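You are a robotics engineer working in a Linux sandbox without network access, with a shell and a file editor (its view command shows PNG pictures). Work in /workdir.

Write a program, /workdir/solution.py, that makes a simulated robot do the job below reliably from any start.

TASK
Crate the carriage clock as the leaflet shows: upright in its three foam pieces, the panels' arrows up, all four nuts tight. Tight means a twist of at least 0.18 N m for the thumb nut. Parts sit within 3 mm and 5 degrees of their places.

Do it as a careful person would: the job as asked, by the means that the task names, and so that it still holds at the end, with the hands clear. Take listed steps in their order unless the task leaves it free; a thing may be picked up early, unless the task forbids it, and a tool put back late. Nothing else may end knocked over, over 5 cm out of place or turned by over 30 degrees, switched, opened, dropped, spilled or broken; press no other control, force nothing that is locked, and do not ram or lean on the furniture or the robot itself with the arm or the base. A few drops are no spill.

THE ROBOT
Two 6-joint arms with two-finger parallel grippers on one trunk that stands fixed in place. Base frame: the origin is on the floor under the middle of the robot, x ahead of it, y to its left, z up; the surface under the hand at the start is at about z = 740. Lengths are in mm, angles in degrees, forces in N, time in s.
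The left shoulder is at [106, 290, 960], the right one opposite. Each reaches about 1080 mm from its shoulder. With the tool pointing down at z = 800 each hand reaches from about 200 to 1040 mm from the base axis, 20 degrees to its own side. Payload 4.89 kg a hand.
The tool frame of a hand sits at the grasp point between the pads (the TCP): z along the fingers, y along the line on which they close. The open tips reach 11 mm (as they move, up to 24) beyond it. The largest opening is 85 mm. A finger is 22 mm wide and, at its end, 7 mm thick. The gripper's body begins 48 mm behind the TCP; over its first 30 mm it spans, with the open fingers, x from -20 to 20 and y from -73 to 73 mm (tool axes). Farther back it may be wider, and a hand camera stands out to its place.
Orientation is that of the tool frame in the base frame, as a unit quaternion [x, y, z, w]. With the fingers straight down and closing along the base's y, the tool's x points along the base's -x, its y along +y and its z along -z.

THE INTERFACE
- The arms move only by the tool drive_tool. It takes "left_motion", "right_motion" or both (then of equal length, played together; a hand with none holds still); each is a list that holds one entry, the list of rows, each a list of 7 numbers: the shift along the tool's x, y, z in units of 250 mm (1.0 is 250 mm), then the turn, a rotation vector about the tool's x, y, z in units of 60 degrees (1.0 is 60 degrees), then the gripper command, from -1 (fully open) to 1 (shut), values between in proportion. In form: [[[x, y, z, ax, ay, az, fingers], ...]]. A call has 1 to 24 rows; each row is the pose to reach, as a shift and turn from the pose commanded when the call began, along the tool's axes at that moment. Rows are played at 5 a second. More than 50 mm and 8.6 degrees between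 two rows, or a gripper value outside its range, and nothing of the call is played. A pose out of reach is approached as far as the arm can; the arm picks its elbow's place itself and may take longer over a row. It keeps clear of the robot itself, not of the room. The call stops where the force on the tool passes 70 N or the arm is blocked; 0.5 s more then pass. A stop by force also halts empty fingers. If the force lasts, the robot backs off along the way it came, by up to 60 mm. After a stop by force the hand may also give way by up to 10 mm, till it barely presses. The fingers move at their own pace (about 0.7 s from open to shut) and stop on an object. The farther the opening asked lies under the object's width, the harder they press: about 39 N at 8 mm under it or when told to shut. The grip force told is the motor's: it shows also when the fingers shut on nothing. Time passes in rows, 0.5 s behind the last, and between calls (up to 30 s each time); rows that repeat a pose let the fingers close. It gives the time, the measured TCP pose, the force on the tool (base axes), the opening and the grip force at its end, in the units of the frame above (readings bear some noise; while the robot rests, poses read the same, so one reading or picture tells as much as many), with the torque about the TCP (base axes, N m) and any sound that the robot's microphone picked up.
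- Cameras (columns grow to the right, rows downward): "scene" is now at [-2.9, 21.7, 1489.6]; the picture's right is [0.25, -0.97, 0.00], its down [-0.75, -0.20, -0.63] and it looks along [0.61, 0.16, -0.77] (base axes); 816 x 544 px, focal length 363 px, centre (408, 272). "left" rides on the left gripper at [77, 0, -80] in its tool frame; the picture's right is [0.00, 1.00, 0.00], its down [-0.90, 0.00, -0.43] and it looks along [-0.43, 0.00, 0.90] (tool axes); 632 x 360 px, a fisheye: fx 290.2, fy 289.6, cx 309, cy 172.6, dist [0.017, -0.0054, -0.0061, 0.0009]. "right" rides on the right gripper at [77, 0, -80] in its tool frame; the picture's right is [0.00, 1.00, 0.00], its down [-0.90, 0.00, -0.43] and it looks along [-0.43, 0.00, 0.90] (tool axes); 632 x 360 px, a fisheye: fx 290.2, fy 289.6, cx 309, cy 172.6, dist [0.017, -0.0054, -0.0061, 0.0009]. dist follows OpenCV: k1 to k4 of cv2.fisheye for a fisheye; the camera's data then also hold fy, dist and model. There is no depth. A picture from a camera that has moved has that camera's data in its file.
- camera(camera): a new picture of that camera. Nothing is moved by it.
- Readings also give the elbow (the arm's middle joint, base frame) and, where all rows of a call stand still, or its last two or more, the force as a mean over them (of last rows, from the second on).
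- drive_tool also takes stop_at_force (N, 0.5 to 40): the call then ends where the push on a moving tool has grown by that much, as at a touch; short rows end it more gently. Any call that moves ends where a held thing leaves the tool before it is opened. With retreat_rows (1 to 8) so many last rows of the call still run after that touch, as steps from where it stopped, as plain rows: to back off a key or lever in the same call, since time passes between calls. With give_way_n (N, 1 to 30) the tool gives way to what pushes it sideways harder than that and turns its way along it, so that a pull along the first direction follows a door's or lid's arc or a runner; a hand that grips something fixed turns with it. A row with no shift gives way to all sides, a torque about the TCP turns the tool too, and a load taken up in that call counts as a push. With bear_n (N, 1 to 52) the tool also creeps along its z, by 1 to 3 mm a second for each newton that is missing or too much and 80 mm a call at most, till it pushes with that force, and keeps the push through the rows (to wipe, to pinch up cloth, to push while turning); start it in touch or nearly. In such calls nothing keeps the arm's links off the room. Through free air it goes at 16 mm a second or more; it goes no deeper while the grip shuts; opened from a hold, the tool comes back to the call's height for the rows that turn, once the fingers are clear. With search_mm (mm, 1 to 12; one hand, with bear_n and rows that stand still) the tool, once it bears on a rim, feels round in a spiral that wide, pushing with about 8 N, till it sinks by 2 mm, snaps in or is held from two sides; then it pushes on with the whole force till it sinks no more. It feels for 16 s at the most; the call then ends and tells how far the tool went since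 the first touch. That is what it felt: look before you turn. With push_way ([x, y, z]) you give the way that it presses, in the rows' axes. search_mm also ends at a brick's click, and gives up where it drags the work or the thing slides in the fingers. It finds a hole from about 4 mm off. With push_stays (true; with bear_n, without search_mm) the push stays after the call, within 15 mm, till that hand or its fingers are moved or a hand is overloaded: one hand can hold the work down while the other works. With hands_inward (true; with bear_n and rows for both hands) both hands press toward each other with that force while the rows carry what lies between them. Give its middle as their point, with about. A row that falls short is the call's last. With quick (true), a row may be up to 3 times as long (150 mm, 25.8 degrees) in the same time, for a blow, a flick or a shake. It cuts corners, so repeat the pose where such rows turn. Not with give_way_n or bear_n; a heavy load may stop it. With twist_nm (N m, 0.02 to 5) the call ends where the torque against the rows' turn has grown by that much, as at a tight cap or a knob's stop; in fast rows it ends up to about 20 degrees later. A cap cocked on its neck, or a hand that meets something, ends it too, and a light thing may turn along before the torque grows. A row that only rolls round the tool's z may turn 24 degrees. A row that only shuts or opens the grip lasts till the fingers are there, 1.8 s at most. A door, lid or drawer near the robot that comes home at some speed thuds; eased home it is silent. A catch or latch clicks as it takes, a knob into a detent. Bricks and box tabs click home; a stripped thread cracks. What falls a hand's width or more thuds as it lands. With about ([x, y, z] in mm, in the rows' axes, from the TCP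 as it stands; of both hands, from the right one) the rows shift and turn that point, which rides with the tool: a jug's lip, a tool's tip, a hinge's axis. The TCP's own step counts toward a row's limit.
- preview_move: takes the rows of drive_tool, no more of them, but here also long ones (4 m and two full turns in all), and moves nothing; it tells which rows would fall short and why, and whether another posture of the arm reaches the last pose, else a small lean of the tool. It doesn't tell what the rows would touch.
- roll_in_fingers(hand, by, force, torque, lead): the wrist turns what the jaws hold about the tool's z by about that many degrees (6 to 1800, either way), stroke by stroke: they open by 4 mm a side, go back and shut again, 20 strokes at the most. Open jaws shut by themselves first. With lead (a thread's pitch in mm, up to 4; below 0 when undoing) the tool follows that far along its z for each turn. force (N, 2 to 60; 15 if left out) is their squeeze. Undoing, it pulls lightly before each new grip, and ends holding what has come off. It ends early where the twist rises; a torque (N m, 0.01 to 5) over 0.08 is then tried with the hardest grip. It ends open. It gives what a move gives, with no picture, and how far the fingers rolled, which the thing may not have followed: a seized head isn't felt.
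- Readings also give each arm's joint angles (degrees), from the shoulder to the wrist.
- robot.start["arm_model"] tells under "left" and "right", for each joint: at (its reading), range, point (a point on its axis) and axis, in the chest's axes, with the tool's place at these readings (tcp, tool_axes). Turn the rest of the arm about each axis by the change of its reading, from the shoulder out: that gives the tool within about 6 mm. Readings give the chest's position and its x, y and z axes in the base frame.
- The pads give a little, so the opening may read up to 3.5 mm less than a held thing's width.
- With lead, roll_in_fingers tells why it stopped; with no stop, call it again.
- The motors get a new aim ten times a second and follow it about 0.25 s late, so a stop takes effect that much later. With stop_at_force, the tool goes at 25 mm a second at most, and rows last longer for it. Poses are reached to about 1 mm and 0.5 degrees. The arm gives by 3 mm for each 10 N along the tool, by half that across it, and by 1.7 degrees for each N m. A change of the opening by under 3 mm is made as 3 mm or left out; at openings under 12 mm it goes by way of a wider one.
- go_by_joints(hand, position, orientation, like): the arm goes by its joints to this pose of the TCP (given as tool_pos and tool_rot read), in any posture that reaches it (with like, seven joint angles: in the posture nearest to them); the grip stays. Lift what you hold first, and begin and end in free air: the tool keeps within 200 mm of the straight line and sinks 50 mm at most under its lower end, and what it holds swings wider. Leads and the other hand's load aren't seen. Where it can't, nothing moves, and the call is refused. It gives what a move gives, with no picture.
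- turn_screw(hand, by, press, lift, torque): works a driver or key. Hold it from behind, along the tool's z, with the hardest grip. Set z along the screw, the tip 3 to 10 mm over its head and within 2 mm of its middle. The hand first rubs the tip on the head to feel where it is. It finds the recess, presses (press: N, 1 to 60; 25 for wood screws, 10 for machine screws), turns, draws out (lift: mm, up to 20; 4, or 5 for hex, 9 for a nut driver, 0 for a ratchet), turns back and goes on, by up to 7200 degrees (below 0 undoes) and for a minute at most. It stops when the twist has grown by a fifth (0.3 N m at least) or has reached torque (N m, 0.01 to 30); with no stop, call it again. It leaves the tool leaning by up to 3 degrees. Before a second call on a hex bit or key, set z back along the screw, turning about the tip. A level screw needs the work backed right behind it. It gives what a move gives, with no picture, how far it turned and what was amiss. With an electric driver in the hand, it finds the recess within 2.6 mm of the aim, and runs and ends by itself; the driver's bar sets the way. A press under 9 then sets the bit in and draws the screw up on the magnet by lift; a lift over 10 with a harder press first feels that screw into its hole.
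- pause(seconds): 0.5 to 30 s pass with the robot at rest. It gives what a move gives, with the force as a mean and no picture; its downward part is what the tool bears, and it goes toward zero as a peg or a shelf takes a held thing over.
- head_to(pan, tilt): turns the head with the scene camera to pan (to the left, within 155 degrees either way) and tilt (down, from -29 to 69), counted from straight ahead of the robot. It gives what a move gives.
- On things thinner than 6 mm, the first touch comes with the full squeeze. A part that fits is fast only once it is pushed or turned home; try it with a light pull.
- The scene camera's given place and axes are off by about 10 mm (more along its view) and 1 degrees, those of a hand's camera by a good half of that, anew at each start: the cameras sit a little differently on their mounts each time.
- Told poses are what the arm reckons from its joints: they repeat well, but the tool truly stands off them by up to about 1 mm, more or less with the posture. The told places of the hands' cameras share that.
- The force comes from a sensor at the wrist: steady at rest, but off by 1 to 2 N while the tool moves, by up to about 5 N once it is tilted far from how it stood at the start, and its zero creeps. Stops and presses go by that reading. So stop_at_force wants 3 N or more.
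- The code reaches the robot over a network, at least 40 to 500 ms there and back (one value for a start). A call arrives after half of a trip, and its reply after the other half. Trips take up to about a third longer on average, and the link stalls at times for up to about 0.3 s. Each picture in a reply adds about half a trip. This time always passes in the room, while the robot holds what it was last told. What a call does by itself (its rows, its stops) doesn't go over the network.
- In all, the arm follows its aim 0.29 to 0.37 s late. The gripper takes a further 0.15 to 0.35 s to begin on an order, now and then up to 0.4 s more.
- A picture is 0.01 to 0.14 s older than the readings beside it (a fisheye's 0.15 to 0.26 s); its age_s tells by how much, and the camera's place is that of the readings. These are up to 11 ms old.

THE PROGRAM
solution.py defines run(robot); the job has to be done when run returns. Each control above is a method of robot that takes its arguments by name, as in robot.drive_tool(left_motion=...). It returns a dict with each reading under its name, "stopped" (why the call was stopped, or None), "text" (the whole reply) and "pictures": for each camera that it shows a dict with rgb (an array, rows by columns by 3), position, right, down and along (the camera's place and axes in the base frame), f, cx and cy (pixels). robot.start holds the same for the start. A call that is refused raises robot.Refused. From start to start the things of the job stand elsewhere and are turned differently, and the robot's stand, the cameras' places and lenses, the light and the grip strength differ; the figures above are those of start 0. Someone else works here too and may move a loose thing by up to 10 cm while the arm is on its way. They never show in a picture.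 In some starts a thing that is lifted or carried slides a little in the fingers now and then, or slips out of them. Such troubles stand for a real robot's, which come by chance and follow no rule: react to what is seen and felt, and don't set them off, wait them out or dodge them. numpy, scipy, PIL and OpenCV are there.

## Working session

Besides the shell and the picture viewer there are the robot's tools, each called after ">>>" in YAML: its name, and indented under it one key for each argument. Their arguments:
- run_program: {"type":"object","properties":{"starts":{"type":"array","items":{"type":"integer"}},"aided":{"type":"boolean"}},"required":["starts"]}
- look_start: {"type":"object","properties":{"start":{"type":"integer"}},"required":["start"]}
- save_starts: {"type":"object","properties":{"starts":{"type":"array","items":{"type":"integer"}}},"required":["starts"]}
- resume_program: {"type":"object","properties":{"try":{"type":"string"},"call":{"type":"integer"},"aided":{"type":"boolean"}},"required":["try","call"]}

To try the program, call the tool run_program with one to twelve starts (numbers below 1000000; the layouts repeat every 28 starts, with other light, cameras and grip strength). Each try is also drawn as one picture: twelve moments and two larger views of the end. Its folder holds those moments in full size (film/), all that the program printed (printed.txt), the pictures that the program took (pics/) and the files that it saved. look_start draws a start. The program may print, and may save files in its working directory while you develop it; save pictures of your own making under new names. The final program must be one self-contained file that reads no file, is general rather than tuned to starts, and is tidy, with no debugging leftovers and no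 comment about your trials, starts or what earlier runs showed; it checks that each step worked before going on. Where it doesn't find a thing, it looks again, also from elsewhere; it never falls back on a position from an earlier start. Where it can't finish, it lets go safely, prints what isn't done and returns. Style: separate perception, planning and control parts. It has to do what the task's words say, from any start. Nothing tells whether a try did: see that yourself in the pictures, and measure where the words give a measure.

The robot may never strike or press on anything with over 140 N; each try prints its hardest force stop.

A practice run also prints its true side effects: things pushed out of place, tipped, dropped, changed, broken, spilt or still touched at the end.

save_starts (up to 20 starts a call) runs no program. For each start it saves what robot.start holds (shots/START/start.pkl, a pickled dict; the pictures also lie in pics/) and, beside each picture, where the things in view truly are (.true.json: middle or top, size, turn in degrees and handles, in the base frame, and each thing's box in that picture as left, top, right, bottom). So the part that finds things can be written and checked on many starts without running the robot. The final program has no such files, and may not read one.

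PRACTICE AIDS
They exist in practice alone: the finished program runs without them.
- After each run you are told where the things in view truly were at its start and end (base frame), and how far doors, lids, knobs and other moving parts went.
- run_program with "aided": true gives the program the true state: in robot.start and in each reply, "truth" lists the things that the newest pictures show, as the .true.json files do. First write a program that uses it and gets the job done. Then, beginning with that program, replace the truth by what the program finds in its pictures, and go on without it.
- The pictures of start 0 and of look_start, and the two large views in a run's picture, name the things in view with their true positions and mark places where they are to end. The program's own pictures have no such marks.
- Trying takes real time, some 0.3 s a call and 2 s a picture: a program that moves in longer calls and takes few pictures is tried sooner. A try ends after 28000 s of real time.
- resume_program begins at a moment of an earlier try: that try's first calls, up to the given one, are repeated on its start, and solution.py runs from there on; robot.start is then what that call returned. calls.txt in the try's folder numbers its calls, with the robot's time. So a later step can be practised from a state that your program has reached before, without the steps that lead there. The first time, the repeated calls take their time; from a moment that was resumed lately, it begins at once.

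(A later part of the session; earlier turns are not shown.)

```bash
cd /workdir && cat src/j_*.py
```

```text
from i_control import *


# ======================================================================
# Control: the job
# ======================================================================

PARKED = {"left": tool_pose((400, 700, 1080)), "right": tool_pose((400, -700, 1080))}
SURVEY_ROWS = ((400, 5), (510, 20), (640, 15), (780, 0))     # x and lean of the tool
SURVEY_Z, SURVEY_APART = 1060.0, 560.0
BEFORE_DIAL = tool_pose((0, -45, 190), 90)      # in the base's frame
THREAD_PITCH, NUT_TORQUE = 1.0, 0.3
MOST_ATTEMPTS = 12      # at one slot
MOST_TWIST = 2.8        # of a post on its rod
GROOVE_PECKS = (0, 1.1, -1.1, 0, 2.2, -2.2, 3.3, -3.3)       # across a groove, which has 1 mm to spare each way


class Setback(Exception):
    """A step that did not work; with a place, things there have to be looked for anew."""

    def __init__(self, reason, place=None):
        super().__init__(reason)
        self.place = place


class Unfinished(Exception):
    """A step that did not work in several attempts."""


class Job:
    """Packs the crate, one hand at a time."""

    def __init__(self, robot):
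        self.link = Link(robot)
        self.arms = {side: Arm(self.link, side) for side in PARKED}
        self.scene = Scene()
        self.planner = Planner(self.scene, {side: arm.chain for side, arm in self.arms.items()})
        self.slots = leaflet()
        self.arm = None         # the one at work
        self.surveys = 0

    @property
    def to_do(self):
        filled = [part.slot for part in self.scene.packed()]
        return [slot for slot in self.slots if slot not in filled]

    @property
    def side(self):
        return self.arm and self.arm.side

    def run(self):
        self.scene.begin(self.survey())
        self.search_bench("base")
        self.search_bench("post", rounds=1)
        attempts = Counter()
        while self.to_do:
            slot = self.to_do[0]
            if attempts[slot] == MOST_ATTEMPTS:
                raise Unfinished(f"the {slot.kind} could not be put in")
            if slot.kind == "top" and not attempts[slot]:
                self.square_posts()
            attempts[slot] += 1
            try:
                self.pack(slot)
            except Setback as setback:
                print(f"{slot.kind}: {setback}")
                self.recover(setback, slot.kind)

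    def finish(self):
        """Let go of what is held, and take the hands clear."""
        with contextlib.suppress(Setback, self.link.robot.Refused):
            if self.arm and self.arm.load:
                self.put_back()
            self.park()

    # ---------------------------------------------------------------- moving about

    def park(self):
        if self.arm:
            self.travel(PARKED[self.arm.side])
            self.arm = None

    def work_with(self, side):
        """Bring one arm to work with the other out of its way, and let it see for itself where the crate is."""
        if self.arm is not self.arms[side]:
            self.park()
            self.arm = self.arms[side]
            self.travel(self.planner.within_reach(side, tool_pose(self.scene.base.T[:3, 3] + (-40, 0, 230))))
            self.see_crate()

    def travel(self, goal):
        """Go over everything to a tool pose; the way down to it stops at a touch."""
        arm = self.arm
        for _ in range(3):
            points = [arm.tool] + self.planner.route(arm.side, arm.tool, goal, arm.load)
            down = points[-2][2, 3] > goal[2, 3] + 1 and np.linalg.norm((goal - points[-2])[:2, 3]) < 3
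            stopped = arm.move(*points[1:len(points) - down]) or down and arm.touch((goal, 40), force=5)
            if not stopped:
                return
            if stopped == FELL_SHORT:
                arm.rise(70)
                arm.unwind()
            elif LOAD_LEFT not in stopped:
                arm.rise(30)
                break
            if arm.load:
                self.see_load()
        raise Setback("the way was blocked", arm.tool[:3, 3])

    # ---------------------------------------------------------------- looking

    def survey(self):
        """Both hands take pictures all over the bench, each time from other places."""
        self.park()
        shift, heading = ((0, 0), (-100, 50), (50, -50))[self.surveys % 3]
        self.surveys += 1
        views = {arm: [] for arm in self.arms.values()}
        for column, y in enumerate((600, 390, 180)):
            for x, lean in SURVEY_ROWS[::-1 if column % 2 else 1]:
                paths = {}
                for arm, offset, sign in zip(views, (0, -SURVEY_APART), (1, -1)):
                    tool = tool_pose((x, y + offset + shift, SURVEY_Z), sign * heading, (0, lean, 0))
                    paths[arm] = arm.legs([self.planner.within_reach(arm.side, tool)])[0]
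                self.link.drive(paths)
                for arm in views:
                    views[arm].append(arm.look())
        self.link.drive({arm: arm.legs([PARKED[arm.side]])[0] for arm in views})
        return list(views.values())

    def search_bench(self, kind, rounds=3):
        """Survey the bench anew while things of a kind are missing."""
        for _ in range(rounds):
            if self.scene.lacking(kind):
                self.scene.search(sum(self.survey(), []), kind if kind != "base" else None)
        if not self.scene.base:
            raise Unfinished("the crate's base was not found")

    def look_around(self, place):
        """Pictures of a place from several sides."""
        views = []
        for heading, back, z in ((0, -50, 1010), (-80, 50, 1000), (-40, 90, 1020), (0, 40, 970), (40, 90, 1020), (80, 50, 1000)):
            tool = at_height(tool_pose(place, heading) @ pose((back, 0, 0)), z + 70 * bool(self.arm.load))
            self.travel(self.planner.within_reach(self.arm.side, at_most(tool, self.planner.front)))
            views.append(self.arm.look())
        return views

    def see_crate(self, view=None):
        """Find out where the crate stands; tells whether one view was enough."""
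        if self.scene.track_crate([view or self.arm.look()], self.arm.load):
            return True
        views = self.look_around(self.scene.base.T[:3, 3])
        if not self.scene.track_crate(views, self.arm.load) and not self.scene.find_crate(views):
            raise Setback("the crate is not where it was")
        return False

    def see_load(self):
        """Find out how the held part lies in the fingers."""
        arm, hold = self.arm, HOLDS[self.arm.load.kind]
        view = arm.look()
        worth = self.scene.track_load(arm.load, view, hold.soft)
        if not (worth > GONE if hold.soft else abs(arm.opening - hold.width) < 4):
            kind, arm.load = arm.load.kind, None
            arm.set_opening(hold.openings[0])
            raise Setback(f"the {kind} left the fingers", arm.tool[:3, 3])
        return view

    # ---------------------------------------------------------------- handling

    def fetch(self, plan):
        """Go to a part, look at it closely, take it and lift it."""
        self.work_with(plan.side)
        self.approach(plan)
        self.take(plan)
        self.lift(plan)

    def approach(self, plan):
        arm, part, views = self.arm, plan.part, []
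        arm.ask_opening(plan.opening_in)
        self.travel(backed(plan.pick, HOVERS[0]))
        for hover in HOVERS:
            planned = plan.pick
            if views and arm.touch((backed(planned, hover), 40)):
                self.draw_back(plan, f"something lies over the {part.kind}")
            views.append(arm.look())
            if self.scene.track(part, views) < SEEN or self.scene.rules_out(part, views[-1]):
                self.draw_back(plan, f"the {part.kind} is not where it was")
            if max(gap(planned, plan.pick)) > 6:
                arm.move(backed(arm.tool, HOVERS[0] + 5 - hover), step=15)
                raise Setback(f"the {part.kind} lies otherwise than planned")

    def take(self, plan):
        arm, part, hold = self.arm, plan.part, HOLDS[plan.part.kind]
        arm.touch((backed(plan.pick, 30), 6), (backed(plan.pick, 12), 20), (plan.pick, 3))
        short = twist_between(plan.pick, arm.tool)
        note("  short", short)  # dev
        if np.linalg.norm(short[:3]) > 4:
            self.draw_back(plan, f"the fingers did not get to the {part.kind}")
        arm.set_opening(hold.width if hold.soft else 0)
        if abs(arm.opening - hold.width) > 4:
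            arm.set_opening(plan.opening_in)
            self.draw_back(plan, f"the fingers did not close on the {part.kind}")
        in_hand = inv(plan.grasp.T @ twist_pose(short * (1, 0, 1, 0, 1, 0)))
        arm.load = Body(part.kind, in_hand, True, HELD_SHAPES.get(part.kind))
        self.taken_from = arm.tool @ in_hand

    def lift(self, plan):
        """Lift what was taken over everything, unless something else hangs on it."""
        arm, part, start = self.arm, plan.part, self.arm.tool
        in_rack = part.kind == "panel" and is_upright(part.T)
        free = stood_up(part.T) @ inv(part.T) @ start if in_rack else shifted(start, self.planner.way_out(part))
        over = self.planner.lifted(arm.side, free, arm.load, Skyline(self.scene.without(part)))
        way = [(free, 2)] * (gap(start, free)[0] > 1) + [(shifted(free, UP * 40) if over is None else over, 30)]
        stopped = arm.touch(*way, force=HOLDS[part.kind].lift)
        if stopped and stopped != FELL_SHORT and LOAD_LEFT not in stopped:
            arm.touch((start, 4), force=8)
            arm.set_opening(plan.opening_in)
            arm.load = None
            self.draw_back(plan, f"the {part.kind} is caught")
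        self.scene.bodies.remove(part)
        self.see_load()

    def draw_back(self, plan, reason):
        """Take the open hand away from a part, which is then looked for anew and taken otherwise."""
        self.planner.failed_picks.append(plan.pick)
        behind = -(inv(plan.pick) @ self.arm.tool)[2, 3]
        self.arm.move(backed(self.arm.tool, np.clip(HOVERS[0] - behind, 5, 70)), step=15)
        raise Setback(reason, plan.part.centre)

    def let_go(self, opening):
        """Open the hand and lift it off; gives the part as a body of the scene."""
        arm = self.arm
        part = Body(arm.load.kind, arm.tool @ arm.load.T)
        arm.set_opening(opening)
        arm.load = None
        self.scene.bodies.append(part)
        arm.move(shifted(arm.tool, UP * 25), shifted(arm.tool, UP * 60), step=15)
        return part

    def stand_on_bench(self, plan):
        arm = self.arm
        self.travel(shifted(plan.goal @ inv(arm.load.T), UP * 25))
        self.see_load()
        goal = plan.goal @ inv(arm.load.T)
        arm.touch((shifted(goal, UP * 10), 5), (shifted(goal, -UP * 6), 1.5), force=3)
        note("  stands", (arm.tool - goal)[:3, 3])  # dev
        part = self.let_go(plan.opening_out)
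        part.T = set_down(part.kind, plan.goal[None])[0][0]

    def put_back(self):
        """Return the held part to where it was taken."""
        arm = self.arm
        goal = self.taken_from @ inv(arm.load.T)
        arm.move(*self.planner.route(arm.side, arm.tool, shifted(goal, UP * 60), arm.load))
        arm.touch((shifted(goal, UP * 12), 20), (shifted(goal, -UP * 3), 1.5))
        self.let_go(HOLDS[arm.load.kind].openings[-1])

    # ---------------------------------------------------------------- putting in

    def aim(self, plan, in_slot=pose()):
        """The tool's pose when the held part is in its slot, or at a pose in the slot's frame."""
        slot = plan.slot
        return self.scene.base.T @ shifted(slot.T, (*slot.bias, 0)) @ in_slot @ plan.goal @ inv(self.arm.load.T)

    def line_up(self, plan):
        """Bring the held part from over the rods to just over its slot, by pictures that show both."""
        arm, slot = self.arm, plan.slot
        self.travel(shifted(self.aim(plan), UP * (slot.over_rods + 22)))
        for look in range(4):
            view = self.see_load()
            if slot.kind != "top" and not self.see_crate(view):
                self.travel(shifted(self.aim(plan), UP * (slot.over_rods + 22)))
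                continue
            goal = shifted(self.aim(plan), UP * (slot.entry + 11))
            off = np.linalg.norm((goal - arm.tool)[:2, 3]) + gap(goal, arm.tool)[1]
            note("  off", off, (goal - arm.tool)[:3, 3])  # dev
            if abs(arm.tool[2, 3] - goal[2, 3]) < 5 and (off < 2.5 or look >= 2):
                return
            if arm.touch((at_height(goal, max(arm.tool[2, 3] - 3, goal[2, 3] + 6)), 4), (goal, 40), force=5):
                arm.rise(20)
                break
        self.see_load()
        raise Setback(f"something is in the {slot.kind}'s way", self.scene.base.T[:3, 3])

    def lower(self, slot, goal):
        """Lower the held part, slowly past each ledge; tells how far over the goal it stopped."""
        arm, end = self.arm, slot.release or -2.5
        levels = [level for ledge in slot.ledges for level in ((ledge + 4, 40), (ledge - 3, 1.5))] + [(6, 40)]
        height = arm.tool[2, 3] - goal[2, 3]
        stretches = [(z, step) for z, step in levels if end < z < height] + [(end, 40 if slot.release else 1.5)]
        arm.touch(*[(shifted(goal, UP * z), step) for z, step in stretches], force=slot.push)
        note("  height", arm.tool[2, 3] - goal[2, 3])  # dev
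        return arm.tool[2, 3] - goal[2, 3]

    def slide_in(self, plan, goal):
        """Lower the held part to its seat, pecking round for the way where it sticks; tells whether it got there."""
        arm, slot, stuck_at = self.arm, plan.slot, math.inf
        for _ in range(10):
            height = self.lower(slot, goal)
            if height < slot.release + 3:
                return True
            if height > stuck_at - 1.5:
                self.see_load()
                goal = at_height(goal, self.aim(plan)[2, 3])
                height, depth = arm.tool[2, 3] - goal[2, 3], 3 + slot.push / 2
                if height < slot.release + 3:
                    return True
                bottom = max(height - depth, -2.5)
                ways = [shifted(goal, self.scene.base.T[:3, :3] @ aside + UP * bottom) for aside in slot.asides]
                found = arm.peck(ways, slot.push, 1.5, height - bottom - 2.5)
                if found is None:
                    return height < slot.release + 7
                goal, height = at_height(ways[found], goal[2, 3]), math.inf
            stuck_at = height
        return False

    def start_panel(self, plan):
        """Feel one lower corner of a panel into its groove, then the other; gives the tool's pose at the seat."""
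        arm, top = self.arm, plan.slot.entry
        end = min((1, -1), key=lambda end: self.planner.awkward(arm.side, self.aim(plan, panel_by_corner(end, 0, 0, top, 6))))

        def by_corner(*where):
            return self.aim(plan, panel_by_corner(end, *where))

        arm.touch((by_corner(-2, 0, top + 4, 6), 2.5))
        first = arm.peck([by_corner(-2, aside, top - 5, 6) for aside in GROOVE_PECKS], 3.5, 0.7, 2)
        if first is None:
            return None
        aside = GROOVE_PECKS[first]
        arm.touch((by_corner(0.1, aside, top - 5, 4), 1.2), force=7)
        ways = [(0.1 + 0.15 * k, aside, top - 12, 4, across / 2) for k, across in enumerate(GROOVE_PECKS)]
        second = arm.peck([by_corner(*way) for way in ways], 3.5, 0.7, 2)
        if second is None:
            return None
        outward, swing = ways[second][0] / 2, ways[second][4]
        arm.touch((by_corner(outward, aside, top - 12, 0, swing), 1.5), force=plan.slot.push)
        return by_corner(outward, aside, 0, 0, swing)

    def start_nut(self, slot, goal):
        """Set a nut on its rod, feeling round for it where it bears; tells whether it got on."""
        arm = self.arm
        self.lower(slot, goal)
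        for width in (2, 3, 4):
            if arm.tool[2, 3] - goal[2, 3] > 10:
                arm.feel_in(width)
        return arm.tool[2, 3] - goal[2, 3] <= 10

    def insert(self, plan):
        """Bring the held part to its seat, or as near to it as it goes if it can't be drawn out again."""
        arm, slot = self.arm, plan.slot
        for _ in range(2):
            self.line_up(plan)
            goal = self.start_panel(plan) if slot.kind == "panel" else self.aim(plan)
            if goal is not None and (self.start_nut(slot, goal) if slot.kind == "nut" else self.slide_in(plan, goal)):
                return
            over = at_height(arm.tool, self.aim(plan)[2, 3] + slot.over_rods + 22)
            if all(arm.touch((over, 20), force=slot.push + 3) for _ in range(4)):
                return
        raise Setback(f"the {slot.kind} did not go in", self.scene.base.T[:3, 3])

    def run_down(self):
        """Turn a nut that sits on its rod until it is tight; tells whether it got so."""
        arm = self.arm
        for call in range(5):
            reply = arm.roll(1080, THREAD_PITCH, NUT_TORQUE)
            if TIGHT in (reply["stopped"] or ""):
                return True
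            if not call:
                arm.rise(2.5)
        return False

    def check(self, part, slot):
        """Look whether a part that was let go sits in its slot; in doubt, from several sides."""
        scene, views = self.scene, [self.arm.look()]
        if slot.kind == "clock":
            self.travel(self.planner.within_reach(self.side, scene.base.T @ BEFORE_DIAL))
            views.append(self.arm.look())
        if not (scene.seat(part, slot, views) or scene.seat(part, slot, views + self.look_around(scene.base.centre))):
            slot.widen()
            raise Setback(f"the {slot.kind} does not sit right", scene.base.centre)

    # ---------------------------------------------------------------- the steps

    def choose(self, slot):
        """The next move toward filling a slot; what lies in the crate is taken out first."""
        if not self.scene.loose(slot.kind):
            self.search_bench(slot.kind, rounds=1)
        parts, inside = self.scene.loose(slot.kind), self.planner.in_the_way()
        if not parts:
            raise Setback(f"no {slot.kind} was found")
        others, own = [part for part in inside if part not in parts], [part for part in inside if part in parts]
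        plan = (others and self.planner.by_way_of_bench(others, self.side)[1]
                or own and self.planner.next_move(own, slot, self.side)
                or self.planner.next_move(parts, slot, self.side))
        if not plan:
            self.scene.doubt(parts[0])
            raise Setback(f"no way was found to take the {slot.kind}", parts[0].centre)
        return plan

    def pack(self, slot):
        """One attempt at filling a slot, or one move on the way to that."""
        plan = self.choose(slot)
        self.fetch(plan)
        if not plan.slot:
            self.stand_on_bench(plan)
            return
        self.insert(plan)
        fast = slot.kind != "nut" or self.run_down()
        part = self.let_go(plan.opening_out)
        if not fast:
            raise Setback("the nut does not get tight", part.centre)
        self.check(part, slot)

    def square_posts(self):
        """Turn back the posts that the panels have twisted on their rods."""
        for _ in range(5):
            with contextlib.suppress(Setback):
                self.scene.track_crate(self.look_around(self.scene.base.T[:3, 3]))
                post = max(self.scene.packed("post"), key=twist)
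                note("  twists", np.array([twist_between(p.slot.T, p.T)[5] for p in self.scene.packed("post")]))  # dev
                plan = twist(post) > MOST_TWIST and self.planner.by_the_edge(post, self.side)
                if not plan:
                    return
                self.work_with(plan.side)
                self.approach(plan)
                self.take(plan)
                post.T, self.arm.load = post.slot.T, None
                self.arm.move(plan.pick)
                self.arm.set_opening(plan.opening_in)
                self.arm.rise(70)

    def recover(self, setback, kind):
        """Free the hand, and look anew at the place where a step failed; a shifted cradle means starting over."""
        scene = self.scene
        if self.arm and self.arm.load:
            self.put_back()
        if setback.place is not None:
            with contextlib.suppress(Setback):
                self.work_with(self.planner.side_for(setback.place, self.side))
                views = self.look_around(setback.place)
                at_crate = np.linalg.norm((setback.place - scene.base.centre)[:2]) < 120 and scene.track_crate(views)
                scene.search(views, kind)
                if at_crate and scene.cradle_shifted():
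                    scene.unpack(*scene.packed())


def run(robot):
    job = Job(robot)
    try:
        job.run()
    except (Unfinished, robot.Refused) as trouble:
        print(f"Stopped: {trouble}.")
    job.finish()
    print("Not done: " + ", ".join(slot.kind for slot in job.to_do) if job.to_do else "The clock is crated.")
```

```bash
cd /workdir && dev/py dev/show.py 023_108 82 83 131 140 142 2>&1 | tail -3; cat dev/x_drop.py; cat dev/show.py | head -60
```

```text
# practice only: provoke drops and misplacements
import re as _re
_m=_re.search(r'start(\d+)',os.getcwd()); START=int(_m.group(1)) if _m else 0
_rnd=np.random.default_rng(START)
DROPS={}
for _k,_slots,_p in (('cradle',[0],.5),('clock',[1],.4),('collar',[2],.5),('post',[3,4,5,6],.7),('panel',[9,10],.3),('pad',[11],.7),('top',[12],.7),('bar',[13,14],1.),('nut',[15],1.)):
    _n=int(_rnd.choice(_slots)); _h=_rnd.uniform(70,135)
    if _rnd.random()<globals().get('CHANCE',{}).get(_k,_p): DROPS[_n]=_h
SPECIAL=globals().get('SPECIALS',{}).get(START)
if SPECIAL: DROPS={n:h for n,h in DROPS.items() if n>2}
note('INJECT',DROPS,SPECIAL)
_lift=Job.lift
def lift(self,plan):
    n=self.slots.index(self.to_do[0])
    if n not in DROPS or plan.part.kind!=self.to_do[0].kind: return _lift(self,plan)
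    arm=self.arm; h=DROPS.pop(n); touch=arm.touch; z0=arm.tool[2,3]
    def dropping(*way,**k):
        del arm.touch
        top=way[-1][0]; r=touch(*way[:-1],(at_height(top,min(z0+h,top[2,3])),30),**k)
        if r: return r
        hold=HOLDS[plan.part.kind]; note('PRINT injected drop',plan.part.kind,'%.0f'%(arm.tool[2,3]-z0))
        arm.set_opening(hold.openings[0] if hold.soft else hold.width+7); self.link.drive({arm:[arm.commanded]*3}); arm.set_opening(hold.width if hold.soft else 0)
        return None
    arm.touch=dropping
    return _lift(self,plan)
Job.lift=lift
_pack2=Job.pack; DONE=set()
def pack(self,slot):
    if SPECIAL=='cradle' and slot.kind=='cradle' and not DONE:
        slot.bias=(2.8,0); slot.play=(9,9)
    if SPECIAL=='cradle' and slot.kind=='clock' and not DONE:
        slot.bias=(2.8,0)
    if SPECIAL=='cradle' and slot.kind=='collar' and not DONE:
        DONE.add(1); self.slots[0].bias=self.slots[1].bias=(0,0); self.slots[0].play=(1.2,.9)
    if SPECIAL=='clock' and slot.kind=='clock' and not DONE:
        c=self.scene.loose('clock')[0]; slot.T=slot.T@pose(rot=rot_z(90)); chk=self.check
        def check(part,s):
            del self.check; DONE.add(1); slot.T=leaflet()[1].T; return chk(part,s)
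        slot.T=leaflet()[1].T@pose(rot=rot_z(90)); self.check=check
    if SPECIAL=='collar' and slot.kind=='collar' and not DONE:
        slot.bias=(0,2.4); chk=self.check
        def check(part,s):
            del self.check; DONE.add(1); slot.bias=(0,0); return chk(part,s)
        self.check=check
    return _pack2(self,slot)
Job.pack=pack
"""show.py RUNDIR n1 n2 ... [-s scale] [-c cols] [-r 1 raw] [-x crop]: overlay dumps into /tmp/a.png"""
from dv import *
def get(d,n):
    if not d[0].isdigit() or '_' not in d: raise ValueError(d)
    D=pickle.load(open(f'/workdir/runs/{d}/v{int(n):03d}.pkl','rb'))
    m=Mount(); m.T,m.tint=D['mount']; v=View(D['pic'],m,D['tool'],D['w']); v.name=f'{d}:{n}'
    return v,[Body(k,T,oh) for k,T,oh in D['bodies'] if k in SHAPES]
if __name__=='__main__':
    a=sys.argv[1:]; o={'-s':'1.5','-c':'2','-r':'0','-x':''}
    for k in o:
        if k in a: i=a.index(k); o[k]=a[i+1]; del a[i:i+2]
    ims=[];d=None
    for n in a:
        if '_' in n: d=n.replace('_','_start') if 'start' not in n else n; continue
        v,B=get(d,n); ims.append(overlay(v,B if o['-r']=='0' else [],float(o['-s']),eval(o['-x']) if o['-x'] else None))
    grid(ims,'/tmp/a.png',int(o['-c']))
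```

View /tmp/a.png

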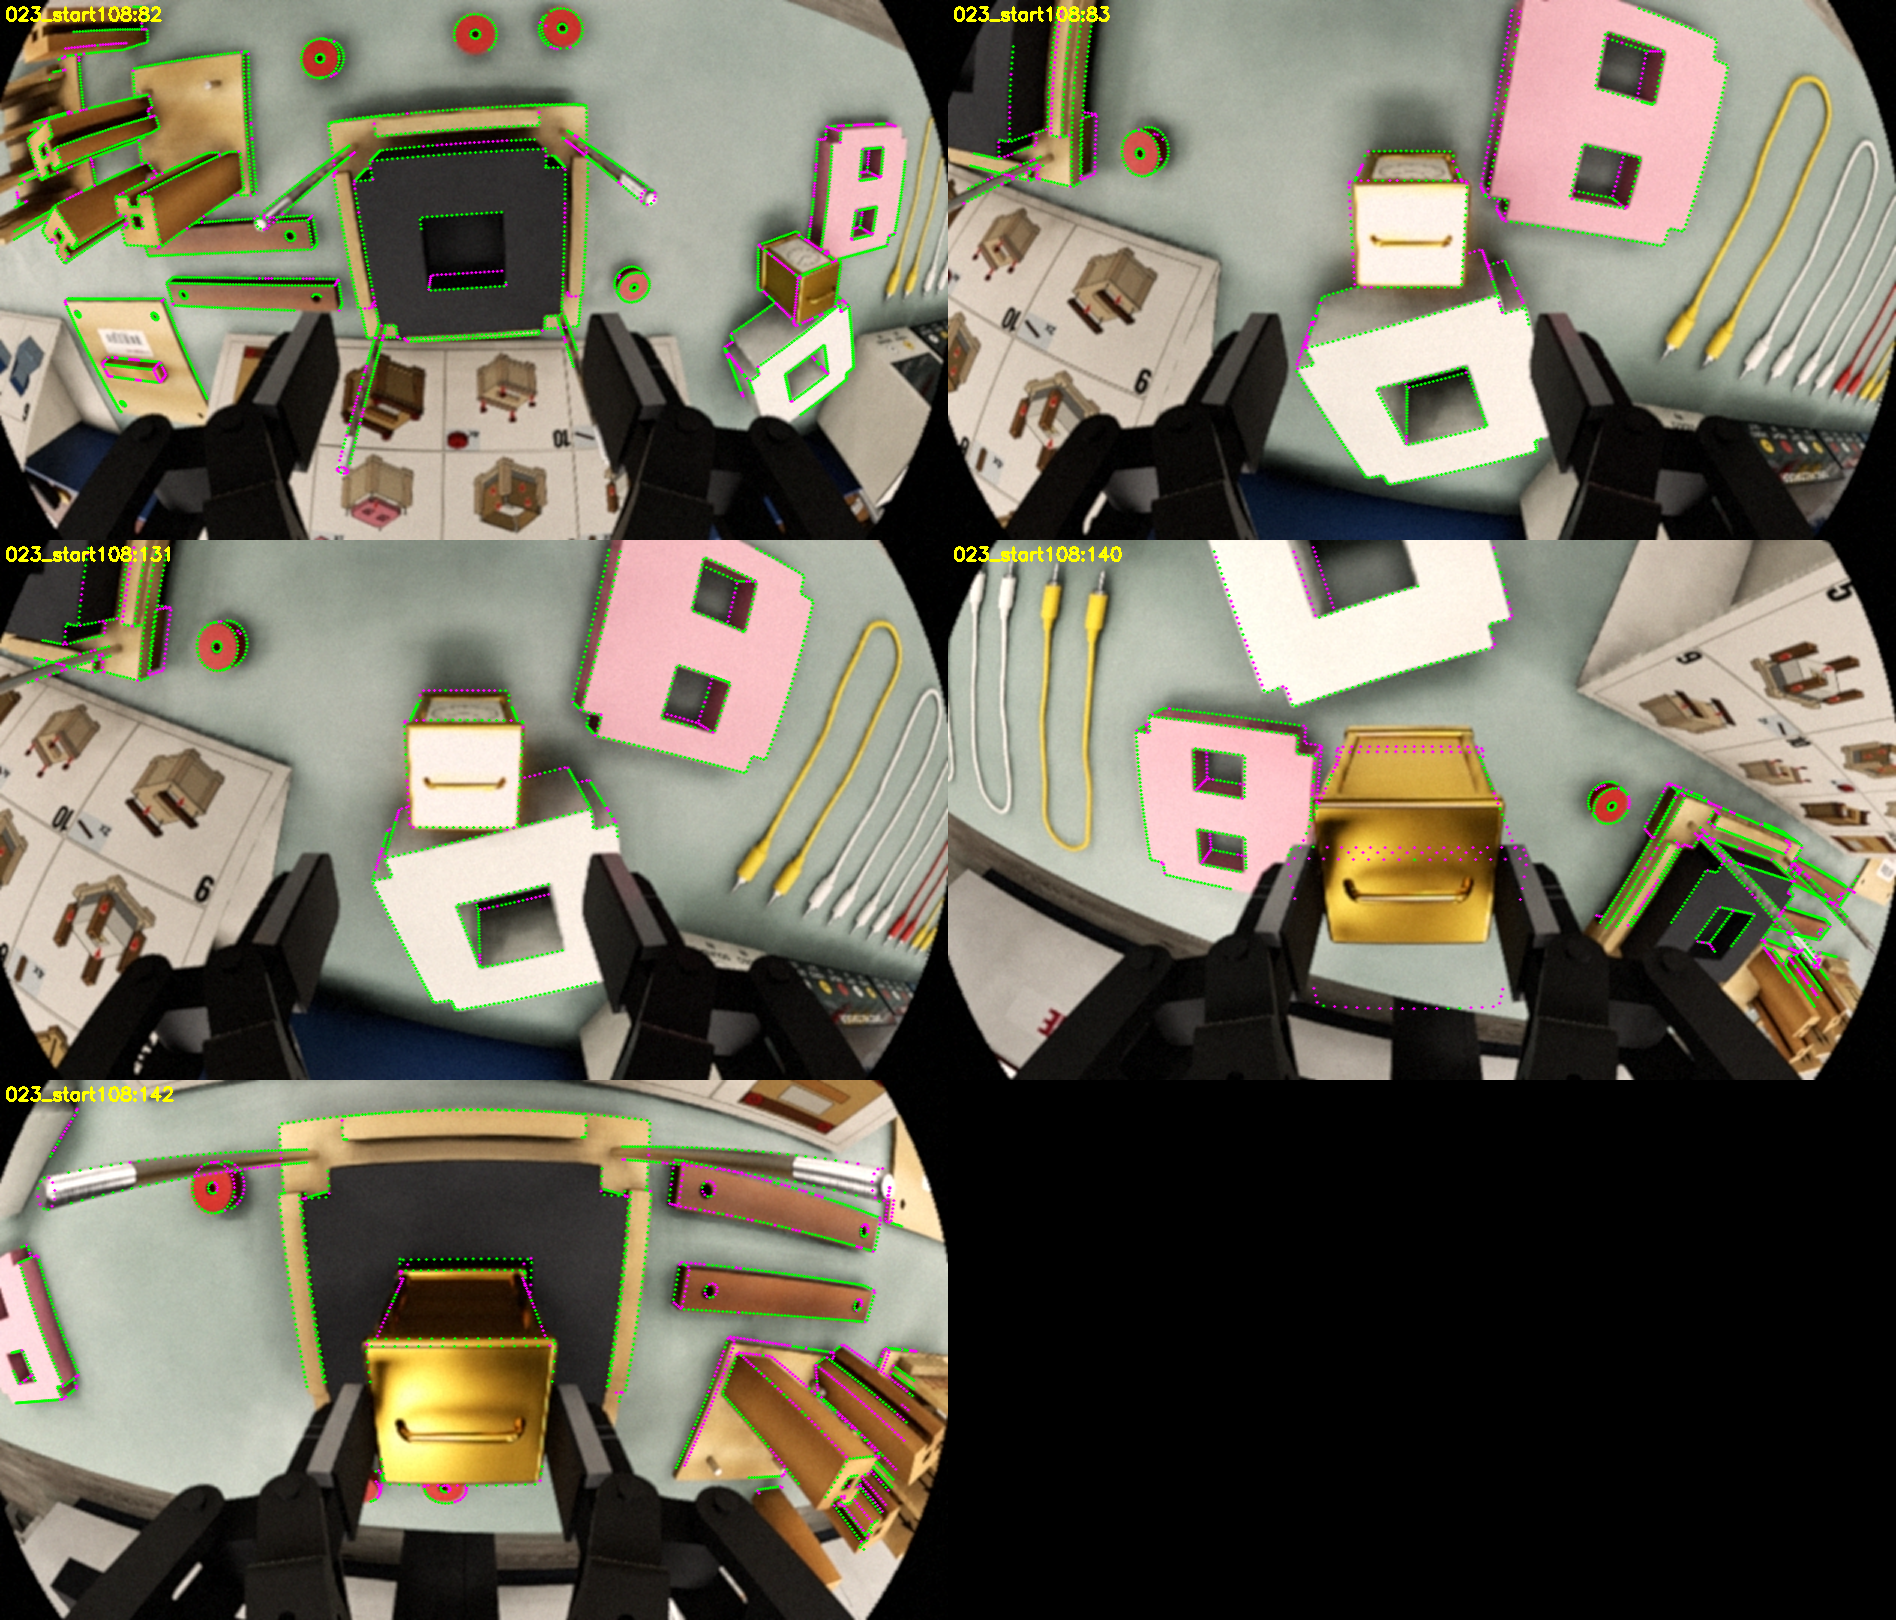

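```bash
cd /workdir && cat dev/sets.py dev/tundo.py dev/tclock.py | head -120; W=190 dev/lg 023 108 | sed 's/ c\[[^]]*\]//' | sed -n 1,140p
```

```text
"""survey sets from traced runs"""
from show import *
import d_finding, e_scene
from e_scene import *
e_scene.note=lambda *a:None
def hands_of(d): return {int(l.split()[1]):{'l':'left','r':'right'}[l.split()[2]] for l in open(f'/workdir/runs/{d}/log.txt') if l.startswith('  view')}
def state(d,n='00'): return pickle.load(open(f'/workdir/runs/{d}/state_{n}.pkl','rb'))
def views_of(d,a,b,st=None):
    M={h:Mount() for h in ('left','right')}
    if st:
        for h,(T,t) in st['mounts'].items(): M[h].T,M[h].tint=T,t
    hands=hands_of(d); V=[]
    for n in range(a,b+1):
        D=pickle.load(open(f'/workdir/runs/{d}/v{n:03d}.pkl','rb')); v=View(D['pic'],M[hands[n]],D['tool'],D['w']); v.name=n; v.hand=hands[n]; V.append(v)
    return V
RUNS=sorted(d.split('/')[-1] for d in glob.glob('/workdir/runs/0[12]*') if glob.glob(d+'/state_00.pkl'))
from sets import *
from h_planner import *
def scene_of(st):
    s=Scene(); s.bodies=[Body(k,T) for k,T,_ in st['bodies']]; s.clutter,s.bare=st['clutter'],st['bare']
    for b,(_,_,on) in zip(s.bodies,st['bodies']): b.sits_on=s.base if on else None
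    for b,sl in zip(s.packed(),leaflet()): b.slot=sl
    z=st['start']; return s,Planner(s,{h:Chain(z['arm_model'][h],pose(z['chest position'],np.transpose(z['chest axes']))) for h in ('left','right')})
if __name__=='__main__':
  for d in RUNS[int(sys.argv[1])::2]:
    s,P=scene_of(state(d,'03')); s.unpack(*s.packed()); out=[]; t0=time.time(); slot=leaflet()[0]
    for k in range(3):
        parts,inside=s.loose('cradle'),P.in_the_way(); others=[p for p in inside if p not in parts]
        if others: c,plan=P.by_way_of_bench(others,'left')
        else: plan=P.next_move(parts,slot,'left'); c=P.cost
        if not plan: out.append('NONE'); break
        out.append('%s c%.0f l%d o%d %s'%(plan.part.kind,c,plan.grasp.lean,plan.opening_in,'slot' if plan.slot else np.int_(plan.goal[:3,3])))
        if not plan.slot: plan.part.T=plan.goal
    print(d[-2:],'%.0fs'%(time.time()-t0),out,flush=True)
from sets import *
import re
for d in RUNS:
    t=open(f'/workdir/runs/{d}/log.txt').read(); t=t[t.index('===== 1 clock'):t.index('===== 2 collar')]
    vs=list(map(int,re.findall(r'view (\d+)',t))); w=re.findall(r' w (4\d\.\d)',t)
    held=[]
    for n in vs:
        v,B=get(d,n); l=[b for b in B if b.on_hand]
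        if l: held.append((n,l[0].T,v))
    T=held[-1][1]; n=held[-1][0]+1; v,B=get(d,n); c=[b for b in B if b.kind=='clock'][0]; o=[b for b in B if b is not c]; r=[]
    for k in range(4):
        tb=Body('clock',c.T@pose(rot=rot_z(90*k))); spots=apply(tb.T,grid_points(*[np.linspace(*e,4) for e in np.reshape(LOOKS['clock'].mark,(3,2))]))
        r.append('%.2f/%.2f'%(seen_share(spots,'paper',[v],o+[tb]),seen_share(spots,'brass',[v],o+[tb])))
    print(d[-2:],'dial in tool',np.int_(np.rint(-T[:3,1])),'w',w[:1],'heading %.0f'%heading_of(v.tool),'view',n,r,re.findall(r'height (\S+)',t),len(re.findall('peck',t)),[np.round(h[1][:3,3],1).tolist() for h in held[-3:]])
===== 0 cradle call 37 t 32.3 real 119
== plan cradle left slot [485 183 756] tilt 0 lean 0 heading -7 open 15 15 cost 2.0
   #38 drive l  20 t 64.5 [537.3 -0.9 967.7] F[0.1 0.7 0.1] w 85.2 0.2   e[0.7 -0.0 -2.6] a0.6
  view 25 l
  crate [0.69] 815 [-0.3   0.7  -0.35  0.05 -0.13  0.06]
   #40 drive l  8 t 67.0 [486.2 184.2 944.6] F[0.3 -0.4 0.0] w 15.3 0.0   e[0.3 1.2 -1.5] a0.4
   #41 drive l saf=5 2 t 70.5 [486.1 183.0 874.5] F[0.0 -0.3 0.6] w 15.3 0.0   e[0.2 -0.0 0.2] a0.5
  view 26 l
  track cradle [0.76] [ 0.5   0.33 -0.61 -0.   -0.02  0.02]
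   #43 drive l saf=4.0 2 t 73.4 [486.2 182.9 821.1] F[0.0 -0.1 0.4] w 15.3 0.1   e[-0.2 -0.4 0.4] a0.4
  view 27 l
  track cradle [0.77] [-0.13  0.1   0.29  0.01  0.02  0.01]
   #45 drive l saf=4.0 9 t 76.5 [486.4 183.8 778.9] F[0.0 -0.7 0.7] w 15.3 0.0   e[0.1 0.4 -0.1] a0.4
  short [-0.09  0.39  0.06  0.23 -0.14 -0.25]
   #46 drive l  2 t 79.0 [486.3 183.7 778.7] F[0.0 -0.3 0.2] w 43.2 0.0   e[-0.1 -0.1 -0.2] a0.5
   #47 drive l saf=5.5 5 t 84.7 [486.1 183.5 904.1] F[0.2 0.0 -0.4] w 41.1 0.0   e[-0.2 -0.2 -0.2] a0.0
PRINT injected drop cradle 125
   #48 drive l  2 t 86.4 [486.1 183.5 904.1] F[0.4 -0.4 -0.7] w 14.7 0.1   e[0.0 0.0 0.0] a0.5
   #49 drive l  3 t 87.7 [486.1 183.5 904.1] F[0.5 -0.2 -0.6] w 14.7 0.1   e[0.0 0.0 0.0] a0.5
   #50 drive l  2 t 89.4 [486.1 183.5 904.1] F[0.5 -0.2 -0.7] w 40.8 0.0   e[0.0 0.0 0.0] a0.5
  view 28 l
  load cradle [0.08 0.07 0.07 0.01 0.04 0.02 0.1  0.02] [  9.39  -0.47   9.85   0.26 -20.21  -0.33]
   #52 drive l  2 t 91.1 [486.1 183.5 904.1] F[0.3 -0.2 -0.7] w 14.7 0.0   e[0.0 0.0 0.0] a0.5
SETBACK fetch the cradle left the fingers
PRINT cradle: the cradle left the fingers
   #53 drive l  6 t 93.0 [536.5 183.1 1010.1] F[-0.3 -0.2 -0.4] w 14.7 0.1   e[0.4 -0.4 0.1] a0.3
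  view 29 l
   #55 drive l  14 t 96.6 [477.2 232.9 1000.0] F[0.3 -0.6 0.0] w 14.7 0.2   e[-0.2 0.2 0.0] a0.2
  view 30 l
   #57 drive l  9 t 99.4 [417.7 241.1 1020.0] F[0.3 -0.4 -0.5] w 14.7 0.1   e[0.5 -0.3 0.0] a0.4
  view 31 l
   #59 drive l  9 t 102.0 [446.2 183.6 970.0] F[-0.1 0.1 0.3] w 14.7 0.1   e[0.1 0.1 0.0] a0.3
  view 32 l
   #61 drive l  9 t 104.6 [417.3 125.8 1019.3] F[-0.1 0.1 -0.4] w 14.7 0.0   e[0.1 0.2 -0.7] a0.6
  view 33 l
   #63 drive l  9 t 107.2 [477.6 133.9 1000.6] F[-0.5 -0.4 0.0] w 14.7 0.0   e[0.2 -0.4 0.6] a0.3
  view 34 l
FOUND lacking {} low []
===== 0 cradle call 64 t 107.2 real 254
== plan cradle left slot [485 183 756] tilt 0 lean 0 heading -7 open 15 15 cost 1.3
   #65 drive l  15 t 114.0 [486.5 184.3 887.7] F[-0.4 -0.3 0.5] w 14.7 0.1   e[0.6 0.4 -0.0] a0.2
   #66 drive l saf=5 1 t 115.2 [485.6 183.7 873.6] F[0.2 -0.8 0.3] w 14.7 0.2   e[-0.3 -0.2 0.0] a0.3
  view 35 l
  track cradle [0.79] [-0.48 -1.12  0.08 -0.02 -0.01 -0.14]
   #68 drive l saf=4.0 2 t 118.1 [486.7 183.2 821.1] F[0.4 -0.5 0.4] w 14.7 0.1   e[-0.3 -0.1 0.5] a0.4
  view 36 l
  track cradle [0.67 0.64 0.64] [ 0.3   0.88  0.55 -0.   -0.02 -0.03]
   #70 drive l saf=4.0 8 t 121.4 [485.9 183.4 778.9] F[0.0 -0.2 0.4] w 14.7 0.0   e[-0.2 -0.2 -0.3] a0.6
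  short [ 0.21 -0.26  0.29 -0.31  0.26  0.44]
   #71 drive l  2 t 123.1 [485.8 183.4 778.8] F[0.0 -0.4 0.5] w 42.3 0.2   e[-0.1 0.0 -0.1] a0.0
   #72 drive l saf=5.5 5 t 128.8 [485.2 184.1 904.6] F[0.0 -0.1 -0.6] w 42.3 0.2   e[-0.6 0.7 0.1] a0.0
  view 37 l
  load cradle [0.7  0.68 0.67 0.63] [-0.22 -0.26 -1.38  0.3   0.32 -0.27]
   #74 drive l  13 t 132.3 [578.0 0.8 972.0] F[0.0 0.5 -0.4] w 42.3 0.0   e[1.2 0.9 0.6] a0.5
  view 38 l
  load cradle [0.72 0.71 0.69 0.65] [ 0.01  0.02  0.01  0.03  0.02 -0.03]
  crate [0.76] 320 [-0.39 -0.72 -0.18  0.02 -0.02 -0.03]
  off 2.6 [  -1.86   -0.72 -147.37]
   #76 drive l saf=5 5 t 139.2 [575.9 0.8 824.6] F[0.1 -0.3 0.3] w 42.3 0.0   e[-0.2 0.7 -0.0] a0.4
  view 39 l
  load cradle [0.7  0.68 0.67 0.63] [ 0.    0.01 -0.02  0.02  0.02  0.02]
  crate [0.81] 246 [-0.33 -0.11  0.11 -0.04 -0.01  0.07]
  off 0.78 [ 0.18 -0.41  0.3 ]
   #78 drive l saf=4.0 13 t 143.0 [576.1 0.2 803.9] F[0.2 -0.4 1.2] w 41.7 0.0 r13 (left hand): TOUCH  
  height 0.0
   #79 drive l  2 t 144.5 [576.0 0.2 803.8] F[0.3 -0.3 0.1] w 14.7 0.0   e[-0.1 0.0 -0.1] a0.6
   #80 drive l  11 t 147.4 [575.9 0.2 863.3] F[0.2 -0.5 -0.9] w 14.7 0.1   e[-0.1 0.0 -0.5] a0.0
  view 40 l
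  crate [0.78] 721 [ 0.14  0.18 -0.34 -0.06 -0.   -0.02]
  track cradle [0.79] [-0.04  0.02 -0.32 -0.06  0.17  0.  ]
  seated cradle 0.78 False [ 0.2  -0.12 -0.01 -0.    0.    0.08] [0.1]
===== 1 clock call 81 t 147.4 real 338
== plan clock left slot [635 201 776] tilt 0 lean 0 heading 5 open 68 68 cost 1.45
   #82 drive l  18 t 152.0 [636.2 200.9 893.0] F[-0.3 0.1 0.2] w 68.1 0.0   e[1.0 -0.6 0.9] a0.5
  view 41 l
  track clock [0.68] [-0.48 -0.61  1.14 -0.01  0.   -0.12]
   #84 drive l saf=4.0 2 t 154.9 [634.6 201.3 840.1] F[-0.1 -0.3 0.7] w 68.1 0.0   e[0.1 -0.6 -0.1] a0.3
  view 42 l
  track clock [0.73] [ 0.39  0.36 -0.38 -0.01 -0.    0.03]
   #86 drive l saf=4.0 9 t 158.0 [635.2 201.5 798.0] F[0.2 -0.1 0.6] w 68.1 0.1   e[0.3 -0.0 0.2] a0.4
  short [-0.27 -0.04 -0.15  0.22  0.12 -0.28]
   #87 drive l  2 t 160.2 [635.2 201.9 798.1] F[-0.6 0.1 0.9] w 48.0 28.5   e[0.0 0.4 0.1] a0.3
   #88 drive l saf=7.0 3 t 164.0 [634.6 202.1 875.1] F[-0.1 -0.2 -4.0] w 48.0 28.3   e[-0.6 0.2 -0.7] a0.4
PRINT injected drop clock 77
   #89 drive l  2 t 165.4 [634.6 202.1 875.2] F[0.0 -0.4 -0.4] w 55.5 0.1   e[0.0 0.0 0.1] a0.0
   #90 drive l  3 t 166.7 [634.6 202.1 875.2] F[-0.3 -0.2 -0.2] w 55.5 0.1   e[0.0 0.0 0.1] a0.0
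   #91 drive l  2 t 168.6 [634.6 202.1 875.2] F[-0.4 -0.2 -0.2] w 0.0 23.2   e[0.0 0.0 0.1] a0.0
  view 43 l
  load clock [ 0.08 -0.06 -0.12 -0.15 -0.18 -0.15 -0.21 -0.12] [ 0.09  0.01  0.   -0.    0.    0.  ]
   #93 drive l  2 t 170.8 [634.6 202.1 875.2] F[-0.5 -0.1 -0.3] w 68.4 0.0   e[0.0 0.0 0.1] a0.0
SETBACK fetch the clock left the fingers
PRINT clock: the clock left the fingers
   #94 drive l  12 t 173.9 [576.5 201.7 1010.0] F[-0.5 -0.6 -0.2] w 68.4 0.1   e[-0.1 -0.4 0.0] a0.5
  view 44 l
   #96 drive l  14 t 177.5 [576.9 251.3 1000.5] F[-0.1 -0.4 0.2] w 68.4 0.1   e[0.3 -0.0 0.5] a0.4
  view 45 l
   #98 drive l  9 t 180.1 [565.4 260.3 1019.8] F[0.0 -0.1 0.0] w 68.4 0.1   e[-0.3 0.3 -0.2] a0.2
  view 46 l
   #100 drive l  9 t 182.6 [576.6 202.6 969.9] F[-0.4 -0.1 0.2] w 68.4 0.0   e[-0.0 0.5 -0.1] a0.4
  view 47 l
   #102 drive l  9 t 185.2 [565.2 144.6 1019.8] F[0.0 0.1 -0.4] w 68.4 0.1   e[-0.5 0.4 -0.2] a0.3
  view 48 l
   #104 drive l  9 t 187.8 [576.9 152.1 999.6] F[-0.4 -0.3 0.6] w 68.4 0.0   e[0.3 -0.8 -0.4] a0.2
  view 49 l
FOUND lacking {} low [('clock' 0.46 (635 202 776))]
===== 1 clock call 105 t 187.8 real 420
== plan clock left slot [635 202 776] tilt 0 lean 0 heading 14 open 68 68 cost 1.35
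   #106 drive l  17 t 198.1 [635.3 202.1 891.5] F[-0.6 0.0 0.0] w 68.4 0.1   e[-0.3 -0.9 -0.5] a0.4
  view 50 l
  track clock [0.45 0.33 0.34] [-0.87 -0.27  0.76  0.   -0.01  1.11]
   #108 drive l saf=4.0 2 t 201.1 [635.2 204.2 840.3] F[-0.1 -0.6 0.5] w 68.4 0.0   e[0.1 0.5 0.5] a0.3
  view 51 l
  track clock [0.11 -0.02 -0.01] [0. 0. 0. 0. 0. 0.]
   #110 drive l  7 t 203.5 [635.3 204.0 892.5] F[-0.6 0.0 -0.4] w 68.4 0.1   e[0.1 0.0 -0.3] a0.1
SETBACK fetch the clock is not where it was
PRINT clock: the clock is not where it was
   #111 drive l  11 t 206.4 [577.3 204.1 1010.6] F[-0.1 -0.2 -0.3] w 68.4 0.0   e[0.7 0.4 0.6] a0.5
  view 52 l
   #113 drive l  15 t 210.2 [576.0 252.5 1000.1] F[-0.2 -0.8 0.1] w 68.4 0.0   e[-0.6 -0.5 0.1] a0.3
  view 53 l
   #115 drive l  9 t 212.7 [566.4 261.9 1019.5] F[0.0 -0.3 -0.8] w 68.4 0.2   e[0.2 0.3 -0.5] a0.1
  view 54 l
   #117 drive l  9 t 215.3 [577.3 203.4 969.8] F[-0.4 0.4 -0.2] w 68.4 0.0   e[0.7 -0.3 -0.2] a0.2
  view 55 l
   #119 drive l  10 t 218.1 [566.0 146.6 1020.0] F[-0.4 0.1 -0.6] w 68.4 0.0   e[-0.2 0.7 0.0] a0.4
  view 56 l
   #121 drive l  9 t 220.7 [576.2 154.2 999.5] F[-0.6 -0.6 0.5] w 68.4 0.2   e[-0.4 -0.3 -0.5] a0.4
  view 57 l
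FOUND lacking {'clock': 1} low []
===== 1 clock call 122 t 220.7 real 483
   #123 drive l  17 t 233.9 [402.9 700.8 1081.3] F[-0.2 -0.8 0.1] w 68.4 0.1   e[2.9 0.8 1.3] a0.4
   #124 drive l  18 t 238.2 [399.5 499.8 1059.9] F[0.1 -0.1 -0.1] w 68.4 0.0   e[-0.5 -0.2 -0.1] a0.2
  view 58 l
  view 59 r
   #127 drive l  6 t 240.3 [510.2 500.1 1059.1] F[-0.5 0.0 0.5] w 68.4 0.0   e[0.2 0.1 -0.9] a0.2
  view 60 l
  view 61 r
   #130 drive l  6 t 242.4 [639.9 500.8 1060.2] F[-0.3 -0.3 0.6] w 68.4 0.0   e[-0.1 0.8 0.2] a0.0
  view 62 l
  view 63 r
```

```bash
cd /workdir && dev/py dev/show.py 023_108 42 44 47 49 50 51 -s 1.4 2>&1 | tail -3
```

```text
(no output)
```

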